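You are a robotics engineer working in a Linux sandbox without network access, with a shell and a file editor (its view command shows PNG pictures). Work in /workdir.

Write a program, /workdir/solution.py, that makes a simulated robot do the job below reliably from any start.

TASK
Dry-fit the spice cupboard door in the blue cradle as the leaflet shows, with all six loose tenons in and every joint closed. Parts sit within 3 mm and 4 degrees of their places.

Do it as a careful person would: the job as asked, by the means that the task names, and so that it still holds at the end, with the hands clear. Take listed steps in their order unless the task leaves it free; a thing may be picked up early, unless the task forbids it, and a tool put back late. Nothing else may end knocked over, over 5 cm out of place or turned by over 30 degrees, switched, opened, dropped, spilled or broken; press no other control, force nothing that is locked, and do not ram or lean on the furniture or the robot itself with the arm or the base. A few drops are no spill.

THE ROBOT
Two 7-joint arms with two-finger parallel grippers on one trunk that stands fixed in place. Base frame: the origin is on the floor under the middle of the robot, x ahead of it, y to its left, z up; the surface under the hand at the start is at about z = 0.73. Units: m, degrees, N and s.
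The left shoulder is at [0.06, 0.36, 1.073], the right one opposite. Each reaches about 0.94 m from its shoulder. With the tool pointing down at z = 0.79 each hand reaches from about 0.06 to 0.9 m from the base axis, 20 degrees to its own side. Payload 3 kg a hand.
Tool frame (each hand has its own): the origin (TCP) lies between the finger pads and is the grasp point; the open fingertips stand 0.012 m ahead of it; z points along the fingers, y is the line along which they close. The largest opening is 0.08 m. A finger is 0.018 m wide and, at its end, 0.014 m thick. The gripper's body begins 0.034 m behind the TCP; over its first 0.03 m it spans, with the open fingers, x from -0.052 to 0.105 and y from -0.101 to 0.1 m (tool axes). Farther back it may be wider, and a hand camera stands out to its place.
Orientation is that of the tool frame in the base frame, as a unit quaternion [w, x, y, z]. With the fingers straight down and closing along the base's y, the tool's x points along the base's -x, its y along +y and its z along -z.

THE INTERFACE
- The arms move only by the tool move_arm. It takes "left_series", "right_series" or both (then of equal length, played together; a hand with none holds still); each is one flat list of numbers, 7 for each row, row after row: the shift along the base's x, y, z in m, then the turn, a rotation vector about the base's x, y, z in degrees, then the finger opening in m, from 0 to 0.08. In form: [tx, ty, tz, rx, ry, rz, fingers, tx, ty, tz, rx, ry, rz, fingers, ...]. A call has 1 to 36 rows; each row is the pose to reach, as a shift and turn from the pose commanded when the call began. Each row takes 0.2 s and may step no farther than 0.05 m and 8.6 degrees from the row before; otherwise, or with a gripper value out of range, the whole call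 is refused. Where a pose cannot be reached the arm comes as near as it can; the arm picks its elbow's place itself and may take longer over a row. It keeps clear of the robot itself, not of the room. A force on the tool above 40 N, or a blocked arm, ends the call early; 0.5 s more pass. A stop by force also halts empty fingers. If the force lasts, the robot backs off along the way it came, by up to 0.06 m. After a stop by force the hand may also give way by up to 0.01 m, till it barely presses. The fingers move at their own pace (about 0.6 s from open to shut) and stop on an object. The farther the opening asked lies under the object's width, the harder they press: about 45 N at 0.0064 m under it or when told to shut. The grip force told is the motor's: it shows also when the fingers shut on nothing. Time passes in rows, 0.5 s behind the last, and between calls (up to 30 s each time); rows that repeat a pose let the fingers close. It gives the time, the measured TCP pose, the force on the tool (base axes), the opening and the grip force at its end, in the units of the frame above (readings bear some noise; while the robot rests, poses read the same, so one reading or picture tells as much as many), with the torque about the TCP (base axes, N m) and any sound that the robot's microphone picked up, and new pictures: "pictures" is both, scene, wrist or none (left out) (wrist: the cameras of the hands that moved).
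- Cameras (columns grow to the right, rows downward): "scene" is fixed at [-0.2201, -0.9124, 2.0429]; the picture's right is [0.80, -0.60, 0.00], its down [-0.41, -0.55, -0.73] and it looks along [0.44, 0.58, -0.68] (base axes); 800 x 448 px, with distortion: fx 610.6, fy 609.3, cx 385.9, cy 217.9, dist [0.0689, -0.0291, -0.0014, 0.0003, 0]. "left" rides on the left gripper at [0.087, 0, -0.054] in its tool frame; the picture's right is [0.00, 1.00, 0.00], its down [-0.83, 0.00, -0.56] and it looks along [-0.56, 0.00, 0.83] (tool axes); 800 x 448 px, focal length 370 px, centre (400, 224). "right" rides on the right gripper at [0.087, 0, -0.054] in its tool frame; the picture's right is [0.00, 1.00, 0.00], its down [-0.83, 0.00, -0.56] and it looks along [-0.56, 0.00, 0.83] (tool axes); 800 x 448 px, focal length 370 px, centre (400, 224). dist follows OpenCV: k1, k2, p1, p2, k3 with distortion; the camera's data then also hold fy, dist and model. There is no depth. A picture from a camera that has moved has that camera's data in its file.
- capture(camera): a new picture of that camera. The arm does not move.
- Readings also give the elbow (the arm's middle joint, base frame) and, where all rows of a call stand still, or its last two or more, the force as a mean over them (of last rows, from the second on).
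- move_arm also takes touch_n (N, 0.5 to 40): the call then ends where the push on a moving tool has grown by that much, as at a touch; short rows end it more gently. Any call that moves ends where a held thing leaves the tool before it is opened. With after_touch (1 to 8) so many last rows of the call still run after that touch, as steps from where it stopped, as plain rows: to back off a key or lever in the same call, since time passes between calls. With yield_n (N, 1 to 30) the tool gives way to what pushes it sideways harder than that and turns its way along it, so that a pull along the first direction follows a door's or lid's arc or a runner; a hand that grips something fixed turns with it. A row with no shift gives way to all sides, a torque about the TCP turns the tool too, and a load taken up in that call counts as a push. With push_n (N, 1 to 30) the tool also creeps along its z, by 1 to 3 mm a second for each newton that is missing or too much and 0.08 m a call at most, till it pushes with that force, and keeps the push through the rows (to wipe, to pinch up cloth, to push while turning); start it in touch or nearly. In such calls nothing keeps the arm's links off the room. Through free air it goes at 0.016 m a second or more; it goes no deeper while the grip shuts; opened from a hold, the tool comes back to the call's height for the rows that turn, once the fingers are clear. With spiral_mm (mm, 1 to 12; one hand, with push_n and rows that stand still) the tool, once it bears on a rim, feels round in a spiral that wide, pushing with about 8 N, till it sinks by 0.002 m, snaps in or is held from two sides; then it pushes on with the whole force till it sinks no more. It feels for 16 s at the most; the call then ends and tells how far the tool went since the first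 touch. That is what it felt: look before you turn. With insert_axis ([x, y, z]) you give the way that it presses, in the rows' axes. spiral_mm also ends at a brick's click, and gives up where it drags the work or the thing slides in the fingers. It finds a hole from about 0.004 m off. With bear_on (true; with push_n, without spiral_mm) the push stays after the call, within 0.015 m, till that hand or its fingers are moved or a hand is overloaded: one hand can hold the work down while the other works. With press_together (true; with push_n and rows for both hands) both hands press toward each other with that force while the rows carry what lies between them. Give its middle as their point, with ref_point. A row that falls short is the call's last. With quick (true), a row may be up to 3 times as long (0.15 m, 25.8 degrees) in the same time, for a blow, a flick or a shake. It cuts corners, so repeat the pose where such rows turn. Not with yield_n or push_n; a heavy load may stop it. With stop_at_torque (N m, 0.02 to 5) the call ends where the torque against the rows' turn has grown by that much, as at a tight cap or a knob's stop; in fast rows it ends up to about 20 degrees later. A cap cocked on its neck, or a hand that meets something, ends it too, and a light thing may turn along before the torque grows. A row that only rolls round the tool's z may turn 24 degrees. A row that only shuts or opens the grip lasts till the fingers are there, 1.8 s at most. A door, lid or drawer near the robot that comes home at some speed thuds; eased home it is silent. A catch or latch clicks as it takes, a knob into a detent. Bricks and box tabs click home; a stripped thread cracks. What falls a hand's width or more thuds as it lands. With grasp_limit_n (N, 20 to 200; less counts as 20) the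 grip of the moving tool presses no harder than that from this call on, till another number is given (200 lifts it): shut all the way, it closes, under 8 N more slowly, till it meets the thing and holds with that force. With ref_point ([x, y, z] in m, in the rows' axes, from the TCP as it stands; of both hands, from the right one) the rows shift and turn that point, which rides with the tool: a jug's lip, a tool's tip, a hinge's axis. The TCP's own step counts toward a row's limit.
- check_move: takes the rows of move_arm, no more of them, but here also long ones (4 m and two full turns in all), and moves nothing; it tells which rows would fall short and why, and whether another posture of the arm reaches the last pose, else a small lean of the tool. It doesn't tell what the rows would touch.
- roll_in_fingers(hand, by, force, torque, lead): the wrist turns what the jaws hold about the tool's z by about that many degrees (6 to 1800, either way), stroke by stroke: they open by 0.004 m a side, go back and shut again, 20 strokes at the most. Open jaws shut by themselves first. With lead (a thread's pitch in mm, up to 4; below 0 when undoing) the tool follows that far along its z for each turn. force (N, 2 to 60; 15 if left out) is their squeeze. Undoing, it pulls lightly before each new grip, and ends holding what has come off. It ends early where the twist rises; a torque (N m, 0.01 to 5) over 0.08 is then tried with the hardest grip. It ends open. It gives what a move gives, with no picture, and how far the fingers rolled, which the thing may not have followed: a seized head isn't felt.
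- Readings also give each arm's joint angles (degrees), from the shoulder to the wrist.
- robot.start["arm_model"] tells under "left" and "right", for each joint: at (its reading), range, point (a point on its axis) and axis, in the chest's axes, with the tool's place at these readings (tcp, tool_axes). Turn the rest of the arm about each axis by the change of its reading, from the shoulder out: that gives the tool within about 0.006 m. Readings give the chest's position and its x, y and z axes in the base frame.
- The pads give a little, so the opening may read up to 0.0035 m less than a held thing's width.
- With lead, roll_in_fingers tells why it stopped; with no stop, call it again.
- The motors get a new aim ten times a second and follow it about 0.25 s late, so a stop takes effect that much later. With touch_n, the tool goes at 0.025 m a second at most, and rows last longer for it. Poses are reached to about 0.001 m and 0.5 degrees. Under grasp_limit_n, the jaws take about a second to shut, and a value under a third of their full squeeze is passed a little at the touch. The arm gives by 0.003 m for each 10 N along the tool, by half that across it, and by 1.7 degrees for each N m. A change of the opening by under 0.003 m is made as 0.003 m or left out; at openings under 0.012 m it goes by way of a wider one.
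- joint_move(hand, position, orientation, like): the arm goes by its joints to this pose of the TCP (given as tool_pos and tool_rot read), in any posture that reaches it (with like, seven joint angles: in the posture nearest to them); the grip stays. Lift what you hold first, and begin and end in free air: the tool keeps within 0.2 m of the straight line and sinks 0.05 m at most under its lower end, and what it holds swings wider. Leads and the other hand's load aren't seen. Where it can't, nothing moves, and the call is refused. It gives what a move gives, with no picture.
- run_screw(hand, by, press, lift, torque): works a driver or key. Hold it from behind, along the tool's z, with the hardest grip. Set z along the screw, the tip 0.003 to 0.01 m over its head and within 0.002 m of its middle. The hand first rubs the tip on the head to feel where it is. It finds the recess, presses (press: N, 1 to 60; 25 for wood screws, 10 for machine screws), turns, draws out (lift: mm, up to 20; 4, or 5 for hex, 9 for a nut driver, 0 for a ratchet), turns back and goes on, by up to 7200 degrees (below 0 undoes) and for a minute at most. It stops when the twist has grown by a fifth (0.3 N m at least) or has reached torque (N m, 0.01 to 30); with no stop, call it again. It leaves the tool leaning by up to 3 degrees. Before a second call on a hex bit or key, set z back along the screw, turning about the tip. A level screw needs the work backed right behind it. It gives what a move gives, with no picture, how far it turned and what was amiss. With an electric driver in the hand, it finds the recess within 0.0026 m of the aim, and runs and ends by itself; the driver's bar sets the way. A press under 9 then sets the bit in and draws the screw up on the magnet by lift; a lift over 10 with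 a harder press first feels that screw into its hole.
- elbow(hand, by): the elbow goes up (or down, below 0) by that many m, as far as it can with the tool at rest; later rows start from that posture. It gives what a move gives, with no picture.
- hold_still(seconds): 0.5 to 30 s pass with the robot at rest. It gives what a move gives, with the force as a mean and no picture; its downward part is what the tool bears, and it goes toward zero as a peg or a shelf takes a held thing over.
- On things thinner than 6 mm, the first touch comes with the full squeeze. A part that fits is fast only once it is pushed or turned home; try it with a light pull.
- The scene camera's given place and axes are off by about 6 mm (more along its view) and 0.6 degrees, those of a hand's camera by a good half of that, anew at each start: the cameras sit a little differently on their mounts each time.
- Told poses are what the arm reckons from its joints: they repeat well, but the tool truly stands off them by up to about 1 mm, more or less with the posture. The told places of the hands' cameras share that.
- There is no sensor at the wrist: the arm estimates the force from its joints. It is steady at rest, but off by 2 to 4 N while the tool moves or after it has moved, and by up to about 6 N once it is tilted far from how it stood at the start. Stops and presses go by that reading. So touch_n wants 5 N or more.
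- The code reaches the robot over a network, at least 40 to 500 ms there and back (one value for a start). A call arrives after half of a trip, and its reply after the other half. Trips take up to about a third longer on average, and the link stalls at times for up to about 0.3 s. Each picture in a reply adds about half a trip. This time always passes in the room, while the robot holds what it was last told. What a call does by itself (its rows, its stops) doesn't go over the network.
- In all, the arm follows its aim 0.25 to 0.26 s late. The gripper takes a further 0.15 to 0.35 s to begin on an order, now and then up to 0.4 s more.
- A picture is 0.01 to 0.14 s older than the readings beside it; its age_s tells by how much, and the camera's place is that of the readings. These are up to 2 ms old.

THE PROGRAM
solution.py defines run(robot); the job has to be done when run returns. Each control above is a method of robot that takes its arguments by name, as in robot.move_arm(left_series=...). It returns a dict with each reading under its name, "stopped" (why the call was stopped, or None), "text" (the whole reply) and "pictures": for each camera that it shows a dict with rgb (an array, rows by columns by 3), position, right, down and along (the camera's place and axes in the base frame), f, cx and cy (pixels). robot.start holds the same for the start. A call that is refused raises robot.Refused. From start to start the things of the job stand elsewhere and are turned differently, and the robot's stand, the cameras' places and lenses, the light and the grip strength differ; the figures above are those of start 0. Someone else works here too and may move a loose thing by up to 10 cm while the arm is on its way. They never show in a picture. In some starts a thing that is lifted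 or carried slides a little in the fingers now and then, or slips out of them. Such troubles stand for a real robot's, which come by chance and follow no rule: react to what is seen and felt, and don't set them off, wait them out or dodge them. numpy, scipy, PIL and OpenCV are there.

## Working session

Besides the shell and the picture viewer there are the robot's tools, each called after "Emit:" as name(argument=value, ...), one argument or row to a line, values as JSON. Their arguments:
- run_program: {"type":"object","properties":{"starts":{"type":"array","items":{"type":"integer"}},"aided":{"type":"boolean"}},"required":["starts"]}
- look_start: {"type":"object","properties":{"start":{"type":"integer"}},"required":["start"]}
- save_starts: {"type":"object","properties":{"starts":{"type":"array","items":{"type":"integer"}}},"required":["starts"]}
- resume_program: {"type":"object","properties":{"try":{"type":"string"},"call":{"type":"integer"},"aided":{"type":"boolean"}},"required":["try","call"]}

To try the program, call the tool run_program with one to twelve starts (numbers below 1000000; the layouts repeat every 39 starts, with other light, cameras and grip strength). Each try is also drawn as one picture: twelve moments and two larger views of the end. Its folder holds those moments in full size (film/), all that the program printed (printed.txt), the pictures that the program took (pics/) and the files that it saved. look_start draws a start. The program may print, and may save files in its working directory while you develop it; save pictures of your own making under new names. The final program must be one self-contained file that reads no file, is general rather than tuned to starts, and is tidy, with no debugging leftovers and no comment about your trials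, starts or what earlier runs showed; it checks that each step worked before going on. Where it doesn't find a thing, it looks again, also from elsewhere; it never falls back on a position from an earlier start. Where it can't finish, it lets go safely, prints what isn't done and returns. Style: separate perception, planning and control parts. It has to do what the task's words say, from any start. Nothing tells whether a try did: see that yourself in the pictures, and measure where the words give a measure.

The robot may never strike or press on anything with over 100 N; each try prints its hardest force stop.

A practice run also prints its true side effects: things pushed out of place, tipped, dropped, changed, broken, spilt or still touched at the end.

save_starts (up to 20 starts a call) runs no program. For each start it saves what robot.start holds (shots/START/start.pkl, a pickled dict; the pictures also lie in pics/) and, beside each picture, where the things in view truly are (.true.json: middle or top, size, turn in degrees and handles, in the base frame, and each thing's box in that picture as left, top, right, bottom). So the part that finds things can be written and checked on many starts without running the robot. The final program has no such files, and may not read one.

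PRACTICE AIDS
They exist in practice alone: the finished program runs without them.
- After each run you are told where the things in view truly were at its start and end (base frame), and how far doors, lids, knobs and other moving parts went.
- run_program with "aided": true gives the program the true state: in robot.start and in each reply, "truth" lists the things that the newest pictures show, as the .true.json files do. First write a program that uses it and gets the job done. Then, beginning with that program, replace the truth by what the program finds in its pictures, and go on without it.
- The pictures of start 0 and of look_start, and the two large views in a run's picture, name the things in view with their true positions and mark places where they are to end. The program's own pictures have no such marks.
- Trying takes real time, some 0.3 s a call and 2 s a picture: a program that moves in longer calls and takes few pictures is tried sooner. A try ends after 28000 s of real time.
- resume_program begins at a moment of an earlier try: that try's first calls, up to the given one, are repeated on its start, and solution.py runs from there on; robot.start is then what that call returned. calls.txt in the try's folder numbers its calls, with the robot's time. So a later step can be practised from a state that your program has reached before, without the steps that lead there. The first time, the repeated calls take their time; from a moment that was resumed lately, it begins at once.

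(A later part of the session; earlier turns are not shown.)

```bash
cd /workdir && sed -n 325,377p src/c_fit.py; cat src/d_scene.py
```

```text
    """
    cal = view.calibration
    unknown = [(view, "arm_error")] + [(body, "pose") for body in loose]
    information = np.diag(np.concatenate([view.doubt, *(body.doubt for body in loose)]) ** -2)
    if calibrate:
        unknown += [(cal, "mount"), (cal, "kit")]
        information = np.pad(information, (0, 12))
        information[-12:, -12:] = np.linalg.inv(cal.covariance)
    priors = [getattr(*slot) for slot in unknown]

    for schedule in narrowing(blur):
        samples = Samples(view, bodies, others)
        if not samples.search(2.5 * schedule[0]):
            return {body: Evidence() for body in bodies}
        standing = np.array([not view.carries(body) for body in bodies])[samples.owner, None]
        for width in schedule:
            points = samples.points()
            columns = [-samples.jacobian(points, cal.mount.inv) * standing]
            columns += [samples.jacobian(points, view.to_camera(body)) * (samples.owner == bodies.index(body))[:, None]
                        for body in loose]
            if calibrate:
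                columns += [-samples.jacobian(points, Pose()), samples.jacobian(points, view.camera.inv) * standing]
            J = np.hstack(columns)
            misses, trust = samples.match(width)
            weighted = J.T * trust * samples.weights()
            drift = np.concatenate([prior.step_to(getattr(*slot)) for prior, slot in zip(priors, unknown)])
            covariance = np.linalg.inv(weighted @ J + information)
            step = covariance @ (weighted @ misses - information @ drift)
            for slot, part in zip(unknown, step.reshape(-1, 6)):
                setattr(*slot, getattr(*slot).nudged(part))
    if calibrate:
        cal.covariance = covariance[-12:, -12:]
    view.doubt, *doubts = np.sqrt(np.diag(covariance)).reshape(-1, 6)
    for body, doubt in zip(loose, doubts):
        body.doubt = np.maximum(doubt, 0.25 * body.play)
    return samples.evidence()


def fit_part(part, views, others=(), blur=2.5):
    """Adjust one part, within its play, to several views at once; returns the Evidence for it."""
    prior, information = part.pose, np.diag(part.play ** -2)
    for schedule in narrowing(blur):
        sets = [Samples(view, [part], others) for view in views]
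        sets = [samples for samples in sets if samples.search(2.5 * schedule[0])]
        for width in schedule:
            stiffness, pull = information, -information @ prior.step_to(part.pose)
            for samples in sets:
                J = samples.jacobian(samples.points(), samples.view.to_camera(part))
                misses, trust = samples.match(width)
                weighted = J.T * trust * samples.weights()
                stiffness, pull = stiffness + weighted @ J, pull + weighted @ misses
            part.pose = part.pose.nudged(np.linalg.solve(stiffness, pull))
    return sum((samples.evidence()[part] for samples in sets), Evidence())


STANDING = spread((2, 2, 0.2), (0.1, 0.05, 2))
LYING = spread(1.5, 2)
RACKED = {"tenon": spread((0.4, 0.4, 0.1), (0.7, 0.5, 1)), "panel": spread((1, 1.5, 0.1), (1.5, 0.2, 0.5))}
SEATED = {"bottom stile": spread((1, 0.5, 0.1), (0.3, 0.02, 0.2)), "top stile": spread((1, 0.7, 0.5), (0.5, 0.2, 0.3)),
          "tenon": spread((0.4, 0.3, 0.3), (1, 1, 1)), "panel": spread((1.5, 0.6, 0.2), (0.3, 0.1, 0.4)),
          **dict.fromkeys(RAILS, spread((0.6, 0.5, 0.2), (0.3, 0.2, 1.2)))}
EVERYWHERE = np.array([(-0.38, -0.56, -0.008), (0.2, 0.56, 0.24)])


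def agreement(view, body, others):
    """How much better than by chance a body's edges match a picture as it stands."""
    samples = Samples(view, [body], others)
    if not samples.search(3):
        return 0.0
    misses, trust = samples.match(1.0)
    return (trust * np.exp(-0.5 * (misses / (1.2 * samples.zoom)) ** 2) - 0.5).sum()


def best_guess(view, part, guesses, others=()):
    """That pose of a part from which it can be fitted best to a view.

    The guesses are pairs of a pose and a cost for its unlikeliness, the expected one first.
    """
    trials = {Body(part.kind, pose, part.play, part.holder): cost for pose, cost in guesses}

    def merit(trial):
        return agreement(view, trial, others) - trials[trial]

    finalists = dict.fromkeys([next(iter(trials)), *sorted(trials, key=merit)[-5:]])
    for trial in finalists:
        fit_part(trial, [view], others)
    return max(finalists, key=merit).as_put


def slides(part):
    """Guesses for a held part, which may have slid down or swung in the fingers since they took it."""
    down = unit(-part.holder.tool.R[2] * (1, 0, 1))
    return [(Pose(down * slide, turn(Y, swing)) @ part.as_put, 1.5 * (slide > 0) + 0.7 * abs(swing))
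            for slide in np.arange(0, GRIP_DEPTHS[part.kind], MM) for swing in (0, -2, 2, -4, 4, -7, 7, -11, 11)]


def lengthwise(part):
    """Guesses for a stile, whose place along its length shows only at its ends."""
    return [(part.pose @ Pose(X * shift * MM), abs(shift) / 5) for shift in sorted(range(-45, 46), key=abs)]


def jolts(part):
    """Guesses for a part that may have shifted, or tipped about its foot, by more than its play."""
    foot = Pose(-Z * SIZES[part.kind] / 2 * (part.play is not LYING))
    draws = np.r_[np.zeros((1, 6)), np.random.default_rng(0).normal(size=(200, 6))]
    return [(part.pose @ foot.nudged(1.7 * draw * part.play) @ foot.inv, np.linalg.norm(draw)) for draw in draws]


def witness(part, views, others):
    """The weight of the evidence for a part just as it stands, its fine details included."""
    sets = [Samples(view, [part], others) for view in views]
    return sum(samples.evidence()[part].weight for samples in sets if samples.search(3, crowded_too=True))


def best_turn(kind, pose, views, others):
    """Which way round a part fits best at a pose: the weight of the evidence for that, and the turned pose."""
    poses = [pose @ half_turn for half_turn in HALF_TURNS[:1 if SYMMETRIES[kind] is HALF_TURNS else 4]]
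    return max(((witness(Body(kind, turned), views, others), turned) for turned in poses), key=lambda option: option[0])


def at_rest(kind, pose):
    """The body of a part that was seen at a pose: top end up, and plumb if it stands on a floor."""
    pose = max((pose @ half_turn for half_turn in SYMMETRIES[kind]), key=lambda turned: turned.R[2, 2])
    x, y, foot = pose.t / MM - Z * SIZES[kind] / 2 / MM
    floor = min((-BOARD_THICKNESS, 0, RACK_FLOOR), key=lambda floor: abs(foot - floor))
    if pose.lean < 2.5 and abs(foot - floor) < 2 and kind != "panel":
        return Body(kind, standing(kind, x, y, floor, pose.yaw), STANDING)
    return Body(kind, pose, LYING)


def has_room(part, others):
    """Whether none of the others is where the core of this part is, or of its upper half if it stands."""
    core = Boxes((part.pose, bounds(part.kind) * 0.3 + Z * SIZES[part.kind] * 0.3 * part.pose.R[2, 2]))
    return core.clearance(Boxes(*[(other.place, bounds(other.kind)) for other in others])) > 0


class Scene:
    """The kit and its parts as last seen, and the kinds of the parts whose place isn't known.

    While lost parts are searched for, their `ghosts` stay where they were last.
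    """

    def __init__(self):
        self.kit = Body("kit", Pose())
        self.parts = [Body(kind, pose, RACKED.get(kind, STANDING)) for kind, pose in RACK_PLACES]
        self.missing = ["end rail", "end rail", "twin rail"]
        self.leaflet = Body("leaflet", upright(BOARD_X[1] * MM + 0.012, 0.13, -BOARD_THICKNESS * MM) @ LEAFLET_LEAN)
        self.ghosts, self.first_maps = [], []
        self.last_seen = np.array([-0.15, 0.3, 0])

    def calibrate(self, views):
        """Settle one arm's calibration on its survey views; returns the evidence for the kit."""
        both = [self.kit, Body("fingertips", Pose(), holder=views[0])]
        for bodies, blur in (([self.kit], 6), (both, 6), (both, 2.5)):
            views[0].calibration.doubt()
            evidence = Evidence()
            for view in views:
                view.arm_error, view.doubt = Pose(), ARM_ERROR
                evidence += fit_view(view, bodies, (), self.parts, calibrate=True, blur=blur)[self.kit]
        for view in views:
            view.arm_error, view.doubt = Pose(), ARM_ERROR
            self.locate(view)
        return evidence

    def locate(self, view):
        """Work out from the kit alone where a view was taken; from more guesses while that fits badly."""
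        expected, doubt, hiding, fits = view.arm_error, view.doubt, self.parts + self.other_hand(view), []
        for shift in [np.zeros(3)] * 2 + [axis * side * MM for axis in np.eye(3) for side in (3, -3)]:
            view.arm_error, view.doubt = expected.shifted(shift), ARM_ERROR * 2 if fits else doubt
            evidence = fit_view(view, [self.kit], (), hiding, blur=5 if fits else 2.5)[self.kit]
            unlikeliness = 15 * bool(fits) + np.sum((view.arm_error.t / ARM_ERROR[:3]) ** 2)
            fits.append((evidence.weight - unlikeliness, evidence.share, view.arm_error, view.doubt))
            if evidence.share > 0.72 or evidence.points < 60:
                break
        _, share, view.arm_error, fitted_doubt = max(fits, key=lambda fit: fit[0])
        if share > 0.65:
            view.calibration.errors.append((view.told, view.arm_error, fitted_doubt))
        view.doubt = doubt

    def observe(self, view):
        """Fit the whole scene to a view; returns the evidence for each body.

        A panel in the camera's own hand shows only its narrow edge, which tells too little.
        """
        edge_on = [part for part in self.parts if part.kind == "panel" and view.carries(part)]
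        loose, hand = [part for part in self.parts if part not in edge_on], self.other_hand(view)
        for part in filter(view.carries, loose):
            part.pose, part.doubt = self.caught_slide(part, view), part.play
        self.locate(view)
        for part in loose:
            if part.holder and not view.carries(part):
                part.pose, part.doubt = best_guess(view, part, slides(part), hand), part.play
                if "stile" in part.kind:
                    fit_part(part, [view], hand)
                    part.pose = best_guess(view, part, lengthwise(part), hand)
        return fit_view(view, [self.kit, *loose], loose, edge_on + hand)

    def other_hand(self, view):
        """The hand that a view doesn't belong to, in a list, if it holds a part."""
        return [hand_of(part.holder) for part in self.parts if part.holder and not view.carries(part)]

    def around(self, part):
        return [self.kit] + [other for other in self.parts if other is not part]

    def weigh(self, part, views, blur=2.5):
        """Fit one part alone to some views; returns the evidence for it."""
        return fit_part(part, views, self.around(part), blur)

    def catch(self, part, view):
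        """Find a part in one view although it may be well off; returns the evidence for it."""
        others = self.around(part) + self.other_hand(view)
        part.pose = best_guess(view, part, jolts(part), others)
        return fit_part(part, [view], others)

    def caught_slide(self, part, view):
        """The pose of a part in the hand whose view this is."""
        part.pose = best_guess(view, part, slides(part))
        fit_part(part, [view])
        return part.pose

    def has_gone(self, part, views):
        return fit_part(Body(part.kind, part.pose, LYING), views, self.around(part), 4).denies

    def is_mistaken(self, rail, view):
        """Whether a view shows a rail's grooves to be otherwise than thought."""
        others = self.around(rail)
        return witness(rail, [view], others) < max(best_turn(kind, rail.place, [view], others)[0] for kind in RAILS) - 3

    def lose(self, part):
        self.parts.remove(part)
        self.missing.append(part.kind)
        self.ghosts.append(Body(part.kind, part.place, LYING))
        self.last_seen = part.place.t * (1, 1, not part.holder)
        part.holder = None

    def edge_maps(self, views):
        return [EdgeMap(view, [self.kit, *self.parts], [self.leaflet, Body("label", Pose())]) for view in views]

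    def search(self, views, region=EVERYWHERE, places=()):
        """Look in a region of the views for the missing parts, and return those found.

        `places` adds pairs of a kind and a likely pose.
        """
        known = len(self.parts)
        places = [*places, *RACK_PLACES, *((ghost.kind, ghost.pose) for ghost in self.ghosts)]
        for family in (("bottom stile",), ("top stile",), ("panel",), RAILS, ("tenon",)):
            wanted, shape = [kind for kind in self.missing if kind in family], family[-1]
            if wanted:
                guesses = standing_places(shape, views, region, len(wanted) + 2)
                guesses += likely_poses(shape, self.edge_maps(views), self.first_maps, region)[:len(wanted) + 3]
                guesses += [pose for kind, pose in places if kind in family]
                self.identify(wanted, self.traces(family, guesses, views)[:len(wanted)], views)
        self.first_maps = self.first_maps or self.edge_maps(views)
        return self.parts[known:]

    def traces(self, family, guesses, views):
        """The distinct poses near these guesses at which a part of some family shows, clearest first."""
        found, taken = [], list(self.parts)
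        for rough in (Body(family[0], pose, LYING) for pose in guesses):
            if has_room(rough, taken) and self.weigh(rough, views, 4).share > 0.35:
                readings = {kind: best_turn(kind, rough.pose, views, self.around(None)) for kind in family}
                kind = max(family, key=lambda kind: readings[kind][0])
                part = Body(kind, readings[kind][1], LYING)
                found.append((self.weigh(part, views), part))
        for evidence, part in sorted(found, key=lambda trace: -trace[0].weight):
            if evidence.proves and has_room(part, taken) and self.is_plausible(part, views):
                taken.append(part)
        return [part.pose for part in taken[len(self.parts):]]

    def is_plausible(self, part, views):
        """Whether a part that seems to show rests on something and matches three views, in two directions at least."""
        others = self.around(part)
        sets = [Samples(view, [part], others) for view in views]
        counts = np.array([[np.abs(samples.along).sum(0), samples.agreeing() @ np.abs(samples.along)]
                           for samples in sets if samples.search(3)])
        points, agreeing = counts.sum(0)
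        supports = Boxes(*[(body.place, body.shape.boxes) for body in (Body("table", Pose()), self.leaflet, *others)])
        return ((counts[:, 1].sum(1) >= 8).sum() >= 3 and (agreeing >= 6).sum() >= 2
                and np.all(agreeing > 0.55 * points - 2)
                and Boxes((part.pose, bounds(part.kind))).clearance(supports) < 4 * MM
                and part.pose(corners(part.kind))[:, 2].min() > -(BOARD_THICKNESS + 4) * MM)

    def identify(self, kinds, poses, views):
        """Share out these kinds among the things found at these poses, as suits the views best."""
        readings = [{kind: best_turn(kind, pose, views, self.around(None)) for kind in set(kinds)} for pose in poses]
        best = max(itertools.permutations(kinds, len(poses)),
                   key=lambda order: sum(reading[kind][0] for kind, reading in zip(order, readings)))
        for kind, reading in zip(best, readings):
            part = at_rest(kind, reading[kind][1])
            self.weigh(part, views, 1.5)
            self.missing.remove(kind)
            self.parts.append(part)
```

```bash
cd /workdir && sed -n 1,330p src/e_plan.py
```

```text
# =============================================================================
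# Planning
# =============================================================================

HANDS = {"left": 1, "right": -1}
OTHER = {"left": "right", "right": "left"}
HOVER = 0.025
FULLY_OPEN = 0.08
DRAG_DEPTH = 3.5 * MM
"""How far under a part's top the fingertips are aimed to drag it."""
CAMERA_MOUNT, CAMERA_SLANT = np.array([0.087, 0, -0.054]), 34
DOWN = np.diag([-1.0, 1.0, -1.0])


def tool_pose(position, yaw=0.0, pitch=0.0, roll=0.0):
    """A tool pose; with all angles zero the fingers point down and close along y."""
    return Pose(position, turn(Z, yaw) @ turn(Y, pitch) @ turn(X, roll) @ DOWN)


def looking_at(target, distance, azimuth, slant, gaze=CAMERA_SLANT):
    """The tool pose from which the hand camera sees a target, toward `azimuth` and `slant` off the vertical.

    The camera's own axis is `gaze` off the vertical.
    """
    tool = tool_pose((0, 0, 0), azimuth, CAMERA_SLANT - gaze)
    eye = target - distance * (turn(Z, azimuth) @ turn(Y, -slant) @ -Z)
    return tool.shifted(eye - tool(CAMERA_MOUNT))


def parking_pose(hand):
    """Where a hand waits while the other works, in the base frame."""
    return tool_pose((0.34, 0.5 * HANDS[hand], 1.12), -45 * HANDS[hand])


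class Reach:
    """A simple model of how far one arm can stretch and twist, in the base frame."""

    def __init__(self, start, hand):
        model = start["arm_model"][hand]
        points, tcp = np.array(model["point"]), np.array(model["tcp"])
        self.hand, self.side = hand, HANDS[hand]
        self.shoulder = points[0] + start["chest position"]
        self.upper_arm = np.linalg.norm(points[3] - points[0])
        self.forearm = np.linalg.norm(points[4] - points[3])
        self.hand_length = abs((tcp - points[4]) @ model["axis"][6])
        self.wrist_offset = np.linalg.norm(np.cross(tcp - points[4], model["axis"][6]))
        self.twist_middle, self.twist_span = np.mean(model["range"][6]), np.ptp(model["range"][6]) / 2

    def strain(self, positions, axes):
        """A cost for each of several tool poses; infinite for those out of reach."""
        x, z = axes[..., 0], axes[..., 2]
        hub = positions - self.hand_length * z - self.shoulder
        forearm = hub
        for _ in range(2):
            outward = unit(forearm - (forearm * z).sum(-1, keepdims=True) * z)
            wrist = hub - self.wrist_offset * outward
            span, ahead = np.linalg.norm(wrist, axis=-1, keepdims=True), unit(wrist)
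            along = (self.upper_arm ** 2 - self.forearm ** 2 + span ** 2) / (2 * span)
            rise = np.sqrt(np.maximum(self.upper_arm ** 2 - along ** 2, 0))
            forearm = wrist - along * ahead - rise * unit(Z - ahead[..., 2:] * ahead)
        spare = self.upper_arm + self.forearm - span[..., 0]
        twist = self.side * np.arctan2((np.cross(outward, x) * z).sum(-1), -(outward * x).sum(-1)) / DEG
        twist_spare = self.twist_span - np.abs((twist - self.twist_middle + 180) % 360 - 180)
        other = parking_pose(OTHER[self.hand]).t
        possible = ((spare > 0.014) & (span[..., 0] > 0.24) & (twist_spare > 15)
                    & ((unit(forearm) * z).sum(-1) < np.cos(27 * DEG))
                    & (np.linalg.norm((hub + self.shoulder - other)[..., :2], axis=-1) > 0.28))
        return np.where(possible, np.maximum(0.05 - spare, 0) * 60 + np.maximum(60 - twist_spare, 0) / 30, np.inf)

    def angles(self, pose):
        """Yaw, pitch and roll of a tool pose, the yaw wound as the last joint has it."""
        yaw, pitch, roll = Rotation.from_matrix(pose.R @ DOWN).as_euler("ZYX", degrees=True)
        dx, dy, _ = pose.t - self.hand_length * pose.R[:, 2] - self.shoulder
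        middle = np.arctan2(dy, dx) / DEG + self.side * self.twist_middle
        return np.array([(yaw - middle + 180) % 360 - 180 + middle, pitch, roll])

    def line(self, start, end, fractions):
        """Tool poses at these fractions of the way from one pose to another."""
        a, b = self.angles(start), self.angles(end)
        return [tool_pose(start.t + (end.t - start.t) * s, *(a + (b - a) * s)) for s in fractions]


WRIST = Shape().solid((-145, 62), (-120, 120), (-290, -158))
"""The arm behind the hand, which reaches back to the robot however the hand is turned."""


def hands_at(poses, closed, opened):
    """The hand and the wrist at each of some tool poses in the kit frame."""
    boxes, groups = hand_shape(closed, opened).boxes, []
    for pose in poses:
        along = pose.R[:, 2]
        sideways = unit(np.cross(along, X + 0.01 * Z))
        groups += [(pose, boxes), (Pose(pose.t, np.array([np.cross(sideways, along), sideways, along]).T), WRIST.boxes)]
    return Boxes(*groups)


SCREWDRIVERS = Shape().solid((165, 240), (-380, -160), (-10, 225))
ROAMING = 0.1
"""How far someone may have moved a part that stands free."""


def obstacles(scene, parts, roaming=0.0):
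    widening = np.array([[-1, -1, 0], [1, 1, 0]]) * roaming
    return Boxes(*[(Pose(), shape.boxes) for shape in (SHAPES["table"], SHAPES["kit"], SCREWDRIVERS)],
                 (scene.leaflet.pose, scene.leaflet.shape.boxes),
                 *[(part.pose, bounds(part.kind) + widening * (part.play is STANDING)) for part in parts])


class Grasp:
    """A way to hold a part: `pose` is the tool's in the part's frame, and `top` the face that it comes from.

    With an `approach` of its own the hand comes in askew, to keep off something beside the
    part, which then turns square as the fingers shut; `span` is the room that it takes between them.
    """

    def __init__(self, kind, pose, top, cost, approach=None):
        closing = np.abs(pose.R[:, 1]) > 0.5
        self.kind, self.pose, self.top, self.cost, self.approach = kind, pose, top, cost, approach or pose
        self.width = SIZES[kind][closing][0]
        across, square, deep = np.abs(self.approach.R[closing][0])
        self.span = (self.width + 2 * abs(self.approach.t[closing][0]) + 0.02 * across + 0.024 * deep) / square
        self.release = self.width + 0.012
        self.openings = np.minimum(self.span + (0.022, 0.014, 0.008), FULLY_OPEN)
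        self.play = spread(np.where(closing, 0.4, np.where(top, 0.5, 0.8)), np.where(closing, 1, 0.3))

    def hand(self, part_pose, opening):
        return hands_at([part_pose @ self.pose], self.width, opening)

    @property
    def fits(self):
        """Whether only the pads touch the part."""
        hands = [(pose, hand_shape(gap, gap).boxes) for pose, gap in ((self.pose, self.width), (self.approach, self.span))]
        return self.span < FULLY_OPEN - 0.006 and Boxes(*hands).clearance(Boxes((Pose(), bounds(self.kind)))) > 0

    def above(self, part_pose, height):
        """The tool's pose on its way in, which leads down along the faces to be gripped."""
        closing = part_pose.R @ self.pose.R[:, 1]
        return (part_pose @ self.approach).shifted(unit(Z - closing[2] * closing) * height)

    def opening_at(self, part_pose, around):
        """The widest opening with which the hand has room to come to a part, or None."""
        def has_room(opening):
            return all(hands_at([self.above(part_pose, height)], self.width, opening).clearance(around) > 0
                       for height in (0, 0.02, 0.045))

        return first(filter(has_room, self.openings)) if has_room(self.openings[-1]) else None

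    def turned(self, half_turn):
        return Grasp(self.kind, half_turn @ self.pose, half_turn(self.top), self.cost)

    def held(self, before):
        """The part's pose in the tool frame once the fingers, in shutting, have centred and squared it."""
        if self.approach is not self.pose:
            return self.pose.inv
        off = before @ self.pose
        return Pose(off.t * (1, 0, 1), rotation(rotvec_of(off.R) * Y)) @ self.pose.inv


def pinch(kind, top, closing, tilt, shift, depth):
    """The tool's pose, in a part's frame, with the fingertips reaching so deep under its `top` face."""
    along = turn(closing, tilt) @ -top
    fingertip = (12 * np.cos(tilt * DEG) + 9 * abs(np.sin(tilt * DEG))) * MM
    return Pose(shift + top * (SIZES[kind] / 2 + fingertip - depth), np.array([np.cross(closing, along), closing, along]).T)


def top_grasps(kind):
    """The ways to hold a part near its top end: by its faces and, for a rail, also by its edges."""
    offsets = (0, -25, 25) if kind == "panel" else (0, -20, 20, -40, 40) if "stile" in kind else (0,)
    leans = (0, -4, 4) if kind == "panel" else (0, -10, 10) if "stile" in kind else (0,)
    closings = (Y, -Y, -X, X) if kind in RAILS else (Y, -Y)
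    for closing, tilt, offset, lean in itertools.product(closings, range(-30, 31, 10), offsets, leans):
        pose = pinch(kind, Z, closing, tilt, X * offset * MM, GRIP_DEPTHS[kind])
        edge = Pose(SIZES[kind] / 2 * (0, -np.sign(lean), -1))
        cost = (tilt / 15) ** 2 + abs(offset) / 15 + 6 * abs(closing[0]) + abs(lean) / 2
        yield Grasp(kind, pose, Z, cost, edge @ Pose(R=turn(X, lean)) @ edge.inv @ pose if lean else None)


def low_grasps(part):
    """The ways to hold a part by a side that is up as it lies."""
    size, up, faces = SIZES[part.kind], part.pose.R[2], (*np.eye(3), *-np.eye(3))
    for top, closing in itertools.permutations(faces, 2):
        along = np.cross(closing, top)
        height, width, length = np.abs([top, closing, along]) @ size
        if top @ up > 0.55 and top @ closing == 0 and width < 0.06:
            for tilt, offset, share in itertools.product(range(-40, 41, 10), (0, -1, 1, -2, 2), (1, 0.88, 0.7, 0.5)):
                depth = share * min(height - 1.2 * MM, GRIP_DEPTHS[part.kind])
                if depth > 4.5 * MM:
                    pose = pinch(part.kind, top, closing, tilt, along * offset * min(length, 0.2) / 8, depth)
                    yield Grasp(part.kind, pose, top, (tilt / 20) ** 2 + abs(offset) / 2 + 8 * (1 - share))


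def askew_grasps(part):
    """The low grasps with the hand turned about the vertical and rolled."""
    for grasp, yaw, roll in itertools.product(low_grasps(part), range(-40, 41, 10), (0, -18, 18)):
        if yaw or roll:
            approach = Pose(grasp.pose.t, turn(part.pose.R[2], yaw) @ grasp.pose.R @ turn(X, roll))
            yield Grasp(part.kind, grasp.pose, grasp.top, grasp.cost + (abs(yaw) + abs(roll)) / 5, approach)


GRASPS = {kind: [grasp for grasp in top_grasps(kind) if grasp.fits] for kind in SIZES}


def side_by_side(held, taken):
    """Whether one hand can come to a part that the other holds, and that other hand then leave it."""
    def hand(grasp, opening, back):
        return Boxes((grasp.pose @ Pose(-Z * back), hand_shape(grasp.width, opening).boxes))

    return held.pose.R[:, 2] @ taken.pose.R[:, 2] < 0.5 and all(
        hand(held, held.release, leaving).clearance(hand(taken, taken.openings[1], coming)) > MM
        for leaving, coming in ((0, 0), (0, 0.02), (0.02, 0), (0, 0.05), (0.05, 0)))


def touching(spot, attitude):
    """The tool pose in which the lowest part of the shut fingertips rests on a spot."""
    corner = np.clip(-attitude[2, 0] / 0.1, -1, 1)
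    return Pose(spot - attitude @ (9 * corner, 0, 12) * MM, attitude)


def resting_on(part, spot, attitude):
    """The tool pose in which the shut fingertips, coming down over a spot, first touch a part."""
    tips, body = Shape().solid((-9, 9), (-14, 14), (-8, 12)).boxes, Boxes((part.pose, bounds(part.kind)))
    pose = touching(spot + Z * 0.1, attitude)
    for _ in range(12):
        pose = pose.shifted(-Z * Boxes((pose, tips)).clearance(body))
    return pose


def search_pattern(count):
    """Level offsets that start at none and spread outward evenly."""
    return [turn(Z, 137.5 * rank + 40 * count) @ X * 0.6 * MM * np.sqrt(rank) for rank in range(count)]


class Seat:
    """Where a part belongs.

    `depth` is how far above its place it meets its guides, `force` how hard it may be pressed,
    and `probe` how far past their rim it is aimed to feel whether it goes in.
    """

    def __init__(self, name, kind, pose, depth=0.0, guides=(), force=8.0, probe=0.0065):
        self.name, self.kind, self.pose = name, kind, pose
        self.depth, self.guides, self.force, self.probe = depth, guides, force, probe
        self.part, self.jammed = None, False

    def takes(self, part):
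        """Whether a part stands in this seat's guides, though maybe not home."""
        rise = part.pose.t[2] - self.pose.t[2]
        return (part.kind == self.kind and rise < min(self.depth - 0.004, 0.02)
                and mismatch(part.pose, self.pose.shifted(Z * rise), self.kind, SYMMETRIES[self.kind]) < 0.004)

    def guiding_parts(self):
        """The parts that this one goes into, and those that they stand in."""
        return [part for guide in self.guides for part in (guide.part, *guide.guiding_parts())]

    def aim(self):
        """The seat's pose, shifted and turned to suit its guides as they stand."""
        if not self.guides:
            return self.pose
        meant, actual = [], []
        for guide in self.guides:
            nearest = np.clip(guide.pose.inv(self.pose.t + Z), *bounds(guide.kind)[0])
            meant.append(guide.pose(nearest))
            actual.append(guide.part.pose(nearest))
        meant, shifts = np.array(meant), np.array(actual) - meant
        slope = np.polyfit(meant[:, 1], shifts[:, 0], 1)[0] if len(meant) > 1 else 0
        return Pose(self.pose.t + shifts.mean(0) * (1, 1, 0), turn(Z, -slope / DEG) @ self.pose.R)


def leaflet_steps():
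    """The seats of the door, step by step as the leaflet has them."""
    sides = ("left", "middle", "right")
    bottom = Seat("bottom stile", "bottom stile", standing("bottom stile", 0, 0, 12), 0.024)
    lower = [Seat(f"lower {side} tenon", "tenon", standing("tenon", 0, y, 36), 0.021, [bottom], 32)
             for side, y in zip(sides, JOINTS)]
    rails = [Seat(f"{side} rail", kind, standing(kind, 0, y, 57, yaw), 0.019, [bottom], 20)
             for side, y, kind, yaw in zip(sides, JOINTS, ("end rail", "twin rail", "end rail"), (-90, 90, 90))]
    panels = [Seat(f"{side} panel", "panel", standing("panel", 0, y / 2, 49), 0.133, pair)
              for side, y, pair in zip(sides[::2], JOINTS[::2], (rails[:2], rails[1:]))]
    upper = [Seat(f"upper {side} tenon", "tenon", standing("tenon", 0, y, 161), 0.021, [rail], 32)
             for side, y, rail in zip(sides, JOINTS, rails)]
    top = Seat("top stile", "top stile", standing("top stile", 0, 0, 182), 0.019, upper, 28, 0.011)
    return [[bottom], lower, rails, panels, upper, [top]]


class Transfer:
    """One hand takes a part to a seat; `flip` turns a symmetric part end for end on the way.

    With an `onward` transfer, the seat is the place in the air at which the other hand takes over.
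    """

    def __init__(self, part, seat, hand, grasp, flip, opening, cost=0.0, onward=None):
        self.part, self.seat, self.hand, self.grasp = part, seat, hand, grasp
        self.flip, self.opening, self.cost, self.onward = flip, opening, cost, onward


class Drag:
    """One hand bears on a part, with the tool at `touch` in the part's frame, and slides it by `shift`."""

    def __init__(self, part, hand, touch, shift):
        self.part, self.hand, self.touch, self.shift = part, hand, touch, shift


def cheapest(choices):
    return sorted((choice for choice in choices if choice[0] < np.inf), key=lambda choice: choice[0])


class Planner:
    """Chooses transfers and ways that are in reach and touch nothing; the more `setbacks`, the more varied."""

    def __init__(self, scene, reaches, calibrations):
        self.scene, self.reaches, self.calibrations = scene, reaches, calibrations
        self.setbacks, self.dice = 0, np.random.default_rng(0)

    def strain(self, hand, poses, rise=0.0):
        """The arm's strain at kit poses, or as far above them, whichever is worse."""
        kit = self.calibrations[hand].kit
        positions = kit(np.reshape([pose.t for pose in poses], (-1, 3)))
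        axes = kit.R @ np.reshape([pose.R for pose in poses], (-1, 3, 3))
        strains = np.maximum(*[self.reaches[hand].strain(positions + Z * lift, axes) for lift in (0, rise)])
        return strains + self.dice.random(len(poses)) * self.setbacks

    def around(self, *without, roaming=0.0):
        """The obstacles, but for these parts."""
        parts = [part for part in self.scene.parts + self.scene.ghosts if part not in without and not part.holder]
        return obstacles(self.scene, parts, roaming)

    def takings(self, part, hand, grasps):
        """The cost of taking a part with each of these grasps."""
```

```bash
cd /workdir && sed -n 330,612p src/e_plan.py; cat src/f_arm.py
```

```text
        """The cost of taking a part with each of these grasps."""
        return dict(zip(grasps, self.strain(hand, [part.pose @ grasp.approach for grasp in grasps], 0.06)))

    def deliveries(self, seat, hand, grasps):
        """The cost, grasp and flip of each way in which a hand reaches a seat from above."""
        pairs = [(grasp, flip) for grasp in grasps for flip in SYMMETRIES[seat.kind]
                 if seat.pose.R[2] @ flip(grasp.top) > 0.5]
        strains = self.strain(hand, [seat.pose @ flip @ grasp.pose for grasp, flip in pairs], seat.depth + HOVER)
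        return [(strain + grasp.cost, grasp, flip) for strain, (grasp, flip) in zip(strains, pairs)]

    def direct(self, part, seat, without=(), grasps=None):
        """The cheapest single transfer of a part to a seat, or None."""
        grasps, around, choices = grasps or GRASPS[part.kind], self.around(part, *without), []
        for hand in HANDS:
            costs = self.takings(part, hand, grasps)
            choices += [(cost + costs[grasp], hand, grasp, flip) for cost, grasp, flip in self.deliveries(seat, hand, grasps)]
        for cost, hand, grasp, flip in cheapest(choices):
            opening = grasp.opening_at(part.pose, around)
            if opening and grasp.hand(seat.pose @ flip, grasp.release).clearance(around) > 0:
                return Transfer(part, seat, hand, grasp, flip, opening, cost)
        return None

    # ---- places to put things aside ----

    def free_spots(self, part, near, loose, top=Z):
        """Places on the board where a part can rest out of the way with that face up, nearest first."""
        around, attitude = self.around(part), np.roll(np.eye(3), 2 - np.argmax(np.abs(top)), axis=0)
        attitude = attitude if top.sum() > 0 else turn(X, 180) @ attitude
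        half = np.abs(attitude) @ SIZES[part.kind] / 2
        margin = np.array([20, 20, -1] if top[2] else [26, 26, -1]) * MM
        work = np.array([other.pose.t[:2] for other in loose if other is not part]
                        + [(0, joint * MM) for joint in JOINTS])
        spots = np.array(list(itertools.product(range(-220, 101, 20), range(-420, 421, 30), [0]))) * MM
        for spot in spots[np.argsort(np.linalg.norm((spots - near)[:, :2], axis=1))]:
            if part.kind == "tenon" or np.linalg.norm(work - spot[:2], axis=1).min() > 0.1:
                for yaw in (90, -90, 0, 180)[::1 if part.kind == "end rail" or not top[2] else 2]:
                    place = upright(*spot + Z * half, yaw)
                    if Boxes((place, np.array([[-half - margin, half + margin]]))).clearance(around) > 0:
                        yield Seat("a free spot", part.kind, place @ Pose(R=attitude))

    def resting_places(self, part, grasp, loose):
        """Where a part that is held with a grasp can be set down: in an empty rack, or else on the board."""
        others = [other for other in self.scene.parts if other is not part]
        for kind, pose in RACK_PLACES:
            if kind == part.kind and has_room(Body(kind, pose), others):
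                yield Seat("its rack", kind, pose, RACK_DEPTHS[kind])
        if part.kind != "panel":
            yield from itertools.islice(self.free_spots(part, part.place.t, loose, grasp.top), 150)

    def setting_down(self, transfer, loose):
        """A transfer that gets rid of the part which is held in another, or None."""
        part, hand, grasp, around = transfer.part, transfer.hand, transfer.grasp, self.around()
        return first(Transfer(part, seat, hand, grasp, flip, transfer.opening)
                     for seat in self.resting_places(part, grasp, loose)
                     for _, _, flip in cheapest(self.deliveries(seat, hand, [grasp]))
                     if grasp.hand(seat.pose @ flip, grasp.release).clearance(around) > 0)

    def detour(self, part, spots, helps, grasps=None):
        """A transfer of a part to one of the spots after which `helps()` is true, or None."""
        home = part.pose
        for spot in spots:
            part.pose = spot.pose
            helpful = helps()
            part.pose = home
            transfer = helpful and self.direct(part, spot, grasps=grasps)
            if transfer:
                return transfer
        return None

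    # ---- what to do next ----

    def next_move(self, seats, loose):
        """The next Transfer or Drag for these empty seats: one that fills a seat, or makes that possible.

        Parts that have fallen come first, then the rail that is most in the way, then the first seat.
        """
        pairs = [(part, seat) for seat in seats for part in loose if part.kind == seat.kind]
        if seats[0].kind in RAILS and pairs:
            nearest = min((part for part, _ in pairs), key=lambda part: np.abs(part.pose.t[:2] / (1, 2.5)).max())
            foremost = [(part, seat) for part, seat in pairs if part is nearest]
        else:
            foremost = [(part, seat) for part, seat in pairs if seat is seats[0]]
        fallen = [(part, seat) for part, seat in pairs if part.play is LYING]
        for pairs in (fallen, foremost, pairs):
            transfers = list(filter(None, (self.direct(*pair) for pair in pairs)))
            if transfers:
                return min(transfers, key=lambda transfer: transfer.cost)
            for part, seat in pairs:
                transfer = self.clear_way(part, seat, loose) or self.bring_nearer(part, seat, seats, loose)
                if transfer:
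                    return transfer
            for part in dict.fromkeys(part for part, _ in pairs if part.play is LYING):
                move = self.rescue(part, seats, loose) or self.make_room(part, seats, loose)
                if move:
                    return move
        return None

    def clear_way(self, part, seat, loose):
        """A transfer that takes away a rail which stands in the hand's way, or None."""
        rails = [rail for rail in loose if rail.kind in RAILS and rail is not part]
        for count in (1, 2, 3):
            for rail, *rest in itertools.combinations(rails, count):
                if self.direct(part, seat, (rail, *rest)):
                    spots = itertools.islice(self.free_spots(rail, rail.pose.t + (-0.15, 0.15, 0), loose), 150)
                    transfer = self.detour(rail, spots, lambda: self.direct(part, seat, rest))
                    if transfer:
                        return transfer
        return None

    def bring_nearer(self, part, seat, seats, loose):
        """A transfer that stands a part where it can be taken anew for its seat, or None."""
        def easy():
            onward = self.direct(part, seat)
            return onward and onward.cost < 5 + 2 * self.setbacks

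        if part.pose.lean > 60:
            return None
        if part.kind == "panel":
            spots = [Seat("the other opening", "panel", other.pose, other.depth, other.guides)
                     for other in seats if other is not seat]
        else:
            spots = self.free_spots(part, np.array([-0.19, (part.pose.t[1] + seat.pose.t[1]) / 2, 0]), loose)
        return self.detour(part, itertools.islice(spots, 150), easy)

    # ---- parts that have fallen over ----

    def rescue(self, part, seats, loose):
        """The most direct move that brings a fallen part nearer to its seat, or None."""
        return (self.righting(part, seats, loose) or self.lay_open(part, seats, loose, low_grasps(part))
                or self.lay_open(part, seats, loose, askew_grasps(part)) or self.drag(part))

    def make_room(self, part, seats, loose):
        """A transfer of the top stile to the front notch of its rack, if that frees a fallen part; or None."""
        pose = standing("top stile", STILE_NOTCHES["bottom stile"], 0, RACK_FLOOR)
        stile = first(other for other in loose if other.kind == "top stile" and other is not part)
        if stile and Boxes((pose.shifted(Z * MM), bounds(stile.kind))).clearance(self.around()) > 0:
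            notch = Seat("the front notch", stile.kind, pose, RACK_DEPTHS[stile.kind])
            return self.detour(stile, [notch], lambda: self.rescue(part, seats, loose))
        return None

    def lifts(self, part, grasps):
        """The cost, hand, grasp and opening of each way to lift a part with one of these grasps."""
        grasps, around = list(grasps), self.around(part)
        costs = {hand: self.takings(part, hand, grasps) for hand in HANDS}
        openings = {grasp: grasp.opening_at(part.pose, around) for grasp in grasps
                    if min(costs[hand][grasp] for hand in HANDS) < np.inf}
        return cheapest((costs[hand][grasp] + grasp.cost + (grasp.openings[0] - opening) / 0.005, hand, grasp, opening)
                        for grasp, opening in openings.items() if opening and grasp.fits for hand in HANDS)

    def righting(self, part, seats, loose):
        """A transfer in which one hand lifts a part as it lies and the other takes it over by its top, or None."""
        around, lifts, takes = self.around(part), self.lifts(part, low_grasps(part)), {hand: [] for hand in HANDS}
        grasps = [grasp for grasp in GRASPS[part.kind] if grasp.approach is grasp.pose]
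        goals = [seat for seat in seats if seat.kind == part.kind]
        asides = list(itertools.islice(self.resting_places(part, grasps[0], loose), 6))
        for hand, seat in itertools.product(HANDS, goals + asides if lifts else []):
            for cost, grasp, flip in cheapest(self.deliveries(seat, hand, grasps))[:8]:
                if grasp.hand(seat.pose @ flip, grasp.release).clearance(around) > 0:
                    takes[hand] += [(cost + 6 * (seat in asides), seat, grasp.turned(half_turn), flip @ half_turn)
                                    for half_turn in SYMMETRIES[part.kind]]
        choices = cheapest((lift[0] + take[0], lift[1:], take[1:]) for lift in lifts[:150] for take in takes[OTHER[lift[1]]])
        tried = set()
        for cost, (giver, held, opening), (seat, taken, flip) in choices:
            pair = (giver, held, taken.pose.t.round(4).tobytes(), taken.pose.R.round(3).tobytes())
            if pair not in tried and len(tried) < 3000:
                tried.add(pair)
                meeting = side_by_side(held, taken) and self.meeting(part.kind, giver, held, taken)
                if meeting:
                    onward = Transfer(part, seat, OTHER[giver], taken, flip, taken.openings[1])
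                    return Transfer(part, Seat("the other hand", part.kind, meeting), giver, held, Pose(), opening, cost, onward)
        return None

    def meeting(self, kind, giver, held, taken):
        """A pose for a part, low over the board, at which both hands can hold it with these grasps; or None."""
        a, b = held.pose.R[:, 2], taken.pose.R[:, 2]
        across = unit(b - a) * HANDS[giver]
        ahead = unit(np.cross(a + b + 0.01 * held.pose.R[:, 0], across))
        attitude = np.array([ahead, across, np.cross(ahead, across)])
        middle = self.calibrations[giver].kit.inv((0.5, 0, 0))[1]
        choices = list(itertools.product((-0.15, -0.21, -0.27), (0.17, 0.24, 0.33), (0, -20, 20, 90, -90, 180)))
        poses = [Pose((x, middle, z), turn(Y, swing) @ attitude) for x, z, swing in choices]
        costs = np.array(choices)[:, :2] @ (-15, 10)
        for hand, grasp in ((giver, held), (OTHER[giver], taken)):
            tools = [pose @ grasp.pose for pose in poses]
            costs += self.strain(hand, tools) + [(180 - tool.lean) / 8 + 6 * max(-tool.R[0, 2], 0) for tool in tools]
            costs[[tool.lean < 80 for tool in tools]] = np.inf
        around = self.around(roaming=0.03)
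        return first(pose for _, pose in cheapest(zip(costs, poses))
                     if min(boxes.clearance(around) for boxes in (held.hand(pose, FULLY_OPEN), taken.hand(pose, FULLY_OPEN),
                                                                  Boxes((pose, bounds(kind))))) > 0.02)

    def lay_open(self, part, seats, loose, grasps):
        """A transfer, with one of these grasps, that lays a part where there is room to take it anew; or None."""
        def easy():
            return (first(self.direct(part, seat) for seat in seats if seat.kind == part.kind)
                    or self.righting(part, seats, loose))

        grasps = list(dict.fromkeys(grasp for _, _, grasp, _ in self.lifts(part, grasps)))
        for top in dict.fromkeys(tuple(grasp.top) for grasp in grasps):
            chosen = [grasp for grasp in grasps if tuple(grasp.top) == top][:60]
            spots = (spot for spot in itertools.islice(self.free_spots(part, part.pose.t, loose, np.array(top)), 300)
                     if self.direct(part, spot, grasps=chosen))
            transfer = self.detour(part, itertools.islice(spots, 0, 36, 3), easy, chosen)
            if transfer:
                return transfer
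        return None

    def drag(self, part):
        """The shortest Drag after which a part can be lifted, or None."""
        home, around, bearings = part.pose, self.around(part), self.bearings(part)
        grasps = [*low_grasps(part), *itertools.islice(askew_grasps(part), 0, None, 11)]
        core = bounds(part.kind) - np.sign(bounds(part.kind)) * MM / 2
        shifts = [(length + 0.01 * self.setbacks * self.dice.random(), turn(Z, azimuth) @ X * length)
                  for length in (0.02, 0.04, 0.07, 0.11, 0.16, 0.22) for azimuth in range(0, 360, 30)]
        for _, shift in cheapest(shifts):
            stages = np.linspace(0.125, 1, 8)[:, None] * shift
            if (Boxes(*[(home.shifted(stage + Z * MM), core) for stage in stages]).clearance(around) < 0
                    or inset(home.t + shift) < min(inset(home.t), 0.02)):
                continue
            drag = first(Drag(part, hand, home.inv @ touch, shift) for hand, touch in bearings
                         if hands_at([touch.shifted(stage - Z * DRAG_DEPTH) for stage in stages], 0, 0).clearance(around) > 0
                         and self.strain(hand, [touch.shifted(shift)])[0] < np.inf)
            part.pose = home.shifted(shift)
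            liftable = drag and len(self.lifts(part, grasps)) >= 3
            part.pose = home
            if liftable:
                return drag
        return None

    def bearings(self, part):
        """Pairs of a hand and a tool pose in which its shut fingertips can bear on a part, the squarest first."""
        around, draws = self.around(part), self.dice.uniform(-1, 1, (2500, 6))
        spots = part.pose(draws[:, :3] * np.minimum(SIZES[part.kind], 0.2) / 4)
        touches = [resting_on(part, spot, tool_pose(spot, *angles).R) for spot, angles in zip(spots, draws[:, 3:] * (180, 45, 10))]
        touches = [touch for touch in touches if hands_at([touch.shifted(-Z * DRAG_DEPTH)], 0, 0).clearance(around) > 0]
        awkward = [(180 - touch.lean) / 10 + np.hypot(*(touch(Z * 0.012) - part.pose.t)[:2]) / SIZES[part.kind].max() * 10
                   for touch in touches]
        options = [(cost, hand, touch) for hand in HANDS for cost, touch in zip(self.strain(hand, touches, 0.06) + awkward, touches)]
        return [(hand, touch) for _, hand, touch in cheapest(options)[:150]]

    # ---- poses for pressing and looking, and the ways between ----

    def pressing(self, spot):
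        """The hand and the tool's attitude with which to press on a spot in the open."""
        attitudes = [tool_pose(spot, yaw, pitch) for yaw in range(0, 360, 45) for pitch in (0, -10, 10, -20, 20)]
        costs = {(hand, i): strain + (180 - pose.lean) / 5 for hand in HANDS
                 for i, (pose, strain) in enumerate(zip(attitudes, self.strain(hand, attitudes, 0.05)))}
        hand, i = min(costs, key=costs.get)
        return hand, attitudes[i].R

    def watching(self, hand, spot, worker):
        """A pose from which a hand sees the door's face at a spot, well away from the `worker` tool there."""
        choices = list(itertools.product((0.36, 0.40, 0.44, 0.48), (35, 45, 55, 65)))
        poses = [looking_at(spot, distance, -HANDS[hand] * azimuth, 64, 60) for distance, azimuth in choices]
        working = hands_at([worker.shifted(Z * drop) for drop in (0, -0.08, -0.16)], 0, 0.04)
        room = np.array([hands_at([pose], 0, FULLY_OPEN).clearance(working) for pose in poses])
        ahead = self.calibrations[hand].kit([pose.t for pose in poses])[:, 0]
        costs = self.strain(hand, poses) + np.array(choices) @ (12, 0.05)
        return poses[np.argmin(costs + 200 * np.maximum(0.045 - room, 0) + 200 * np.maximum(0.33 - ahead, 0))]

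    def viewpoints(self, hand, spot):
        """Poses from which a hand sees a spot from all around, each as near as is safe, in the order of its last joint."""
        around, poses = self.around(roaming=0.03), []
        for azimuth in range(0, 360, 45):
            trials = [looking_at(spot, distance, azimuth, slant) for distance in (0.29, 0.35, 0.41) for slant in (25, 12)]
            poses.append(first(pose for pose, strain in zip(trials, self.strain(hand, trials)) if strain < np.inf
                               and hands_at([pose], 0, FULLY_OPEN).clearance(around) > 0.03))
        return sorted(filter(None, poses), key=lambda pose: self.reaches[hand].angles(self.calibrations[hand].kit @ pose)[0])

    def way(self, hand, start, goal, opening, load=None):
        """Waypoints from one kit pose to another: up, across at the lowest clear height, and down."""
        around, kit = self.around(roaming=ROAMING), self.calibrations[hand].kit
        height = max(start.t[2], goal.t[2])
        while True:
            ends = [pose.shifted(Z * (height - pose.t[2])) for pose in (start, goal)]
            poses = [kit.inv @ pose for pose in self.reaches[hand].line(kit @ ends[0], kit @ ends[1], np.linspace(0, 1, 25))]
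            swept = [hands_at(poses, 0, opening)]
            if load:
                slid = load.pose.shifted(Z * GRIP_DEPTHS[load.kind] / 3)
                swept.append(Boxes(*[(pose @ slid, bounds(load.kind)) for pose in poses]))
            if min(boxes.clearance(around) for boxes in swept) > 0.018 or height > 0.42:
                return [*ends, goal]
            height += 0.015


# =============================================================================
# Control
# =============================================================================

class Mishap(Exception):
    """Something went otherwise than planned; the step is looked at and tried anew."""


class OutOfReach(Mishap):
    """A hand stays short of its goal although nothing holds it back."""


class Impasse(Exception):
    """The job can't be finished."""


SOFTEST, STIFFEST = 1260, 3300
"""Newtons per metre that the aim lies under a tool which bears on something; it depends on the arm's posture."""
SPLAY = 0.22
"""How far such a tool is driven away from the shoulder, for each length that it gives way upward."""
PARKING_POSTURE = [-26.0, -46.0, 0.0, 152.0, 0.0, 74.0, -71.0]
"""Joint angles, with the elbow up, for the parking pose of either arm."""


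def eased(strides):
    """Fractions of a way that is so many full strides long, with short steps at both ends."""
    count = int(np.ceil(strides)) + (2 if strides > 0.4 else 0)
    ramp = np.minimum(np.arange(count), np.arange(count)[::-1]) if count else np.zeros(1)
    steps = np.minimum((ramp + 1) / 3, 1)
    return np.cumsum(steps) / steps.sum()


class Arm:
    """Moves one arm to poses in the kit frame.

    `aim` is the pose last commanded, in the base frame; `frame` maps kit poses to such poses.
    """

    def __init__(self, robot, hand):
        self.robot, self.hand = robot, hand
        self.reading = robot.start
        self.reach = Reach(robot.start, hand)
        self.calibration = Calibration(self.told.inv @ camera_pose(robot.start["pictures"][hand]))
        self.aim, self.frame = self.told, self.calibration.kit
        self.opening, self.least_gap = FULLY_OPEN, -np.inf
        self.parked = False

    @property
    def told(self):
        w, *xyz = self.reading[self.hand + "_tool_rot"]
        return Pose(self.reading[self.hand + "_tool_pos"], Rotation.from_quat([*xyz, w]).as_matrix())

    @property
    def tool(self):
        return self.frame.inv @ self.told

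    @property
    def gap(self):
        return self.reading[self.hand + "_finger_gap"]

    @property
    def force(self):
        return np.array(self.reading[self.hand + "_contact_force"])

    @property
    def is_twisted(self):
        return abs(self.reading[self.hand + "_joint angles"][2]) > 40

    def play(self, poses, **options):
        """Command a row for each of these base-frame poses."""
        self.parked = False
        for first in range(0, len(poses), 24):
            rows = poses[first:first + 24]
            series = [float(value) for pose in rows
                      for value in (*(pose.t - self.aim.t), *rotvec_of(pose.R @ self.aim.R.T) / DEG, self.opening)]
            self.reading = self.robot.move_arm(**{self.hand + "_series": series}, **options)
            self.aim = self.told if self.reading["stopped"] else rows[-1]
            if self.reading["stopped"]:
                raise Mishap(f"the {self.hand} arm was stopped: {self.reading['stopped']}")
            if self.gap < self.least_gap:
                raise Mishap(f"the {self.hand} hand has lost what it held")

    def rows(self, goals, stride):
        """Rows that lead by way of these poses, easing in and out of each."""
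        corners, rows = [self.aim] + [self.frame @ goal for goal in goals], []
        for start, end in zip(corners, corners[1:]):
            turned = np.abs(self.reach.angles(end) - self.reach.angles(start)).sum()
            strides = max(np.linalg.norm(end.t - start.t) / stride, turned / 7)
            if strides > 0.05 or end is corners[-1]:
                rows += self.reach.line(start, end, eased(strides))
        return rows

    def move(self, *goals, stride=0.02):
        """Go through free air by way of these poses, and make sure that the last is reached."""
        for _ in range(2):
            self.play(self.rows(goals, stride))
            error = self.aim.step_to(self.told)
            if np.all(np.abs(error) < spread(2, 1.5)):
                self.aim = self.aim.nudged(0.3 * error)
                return
            self.aim, goals = self.told, goals[-1:]
            if np.linalg.norm(self.force) > 9:
                raise Mishap(f"the {self.hand} hand has met something")
        raise OutOfReach(f"the {self.hand} hand doesn't get to its place")

    def push(self, pose, *levels, contact=-np.inf):
        """Aim at these heights above a pose, one after the other, whether or not the tool can follow.

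        `contact` is the height at which it is expected to bear on something. Returns the height at which it ends.
        """
        goal, rows = self.frame @ pose, []
        inward = unit((self.reach.shoulder - goal.t) * (1, 1, 0))
        at = (self.frame.inv @ self.aim).t[2] - pose.t[2]
        for level in levels:
            count = int(np.ceil(abs(level - at) / (0.005 if level < at else 0.012))) or 1
            rows += [goal.shifted(Z * height + inward * SPLAY * max(contact - height, 0))
                     for height in np.linspace(at, level, count + 1)[1:]]
            at = level
        self.play(rows)
        return self.tool.t[2] - pose.t[2]

    def bear_down(self, pose, force, enough=-0.004):
        """Lower the tool to a pose and on, till it presses with a force or is low enough; then ease off.

        Returns its height above the pose.
        """
        idle, level, height = self.force[2], -0.003, 0.001
        for _ in range(10):
            height = self.push(pose, level, contact=height)
            missing = force - max(self.force[2] - idle, (height - level) * SOFTEST)
            if missing < 3 or height < enough:
                break
            level -= missing / STIFFEST
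        self.push(pose, height - 0.5 * MM, contact=height)
        return height

    def grip(self, opening):
        self.opening, self.least_gap = opening, -np.inf
        self.play([self.aim])

    def hold(self, width):
        """Shut the fingers and tell whether a thing of that width is between them; if so, watch that it stays."""
        self.grip(0)
        held = self.gap > width - 0.004
        self.least_gap = width - 0.004 if held else -np.inf
        return held

    def look(self):
        self.play([self.aim], pictures="wrist")
        return View(self.reading["pictures"][self.hand], self.hand, self.told, self.gap, self.calibration)

    def back_off(self):
        """Let go of whatever is between the fingers, and draw back."""
        self.grip(max(self.opening, min(self.gap + 0.012, FULLY_OPEN)))
        if self.tool.t[2] < 0.33:
            with suppress(OutOfReach):
                self.move(self.tool @ Pose(-Z * 0.06))

    def put_down(self):
        """Go straight down till the load touches something, and leave it there."""
        with suppress(Mishap):
            self.play(self.rows([self.tool.shifted(-Z * self.tool.t[2])], 0.02), touch_n=7)
        self.back_off()

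    def park(self):
        if not self.parked:
            self.frame = self.calibration.kit
            with suppress(OutOfReach):
                self.move(self.tool.shifted(Z * max(0.3 - self.tool.t[2], 0)),
                          self.frame.inv @ parking_pose(self.hand), stride=0.048)
            if self.is_twisted:
                self.untwist()
            self.parked = True

    def untwist(self):
        """Take up the usual posture at the parking pose; steep hand poses leave the elbow swung aside."""
        pose = parking_pose(self.hand)
        *xyz, w = Rotation.from_matrix(pose.R).as_quat().tolist()
        with suppress(self.robot.Refused):
            self.reading = self.robot.joint_move(hand=self.hand, position=pose.t.tolist(), orientation=[w, *xyz],
                                                 like=PARKING_POSTURE)
            self.aim = self.told
```

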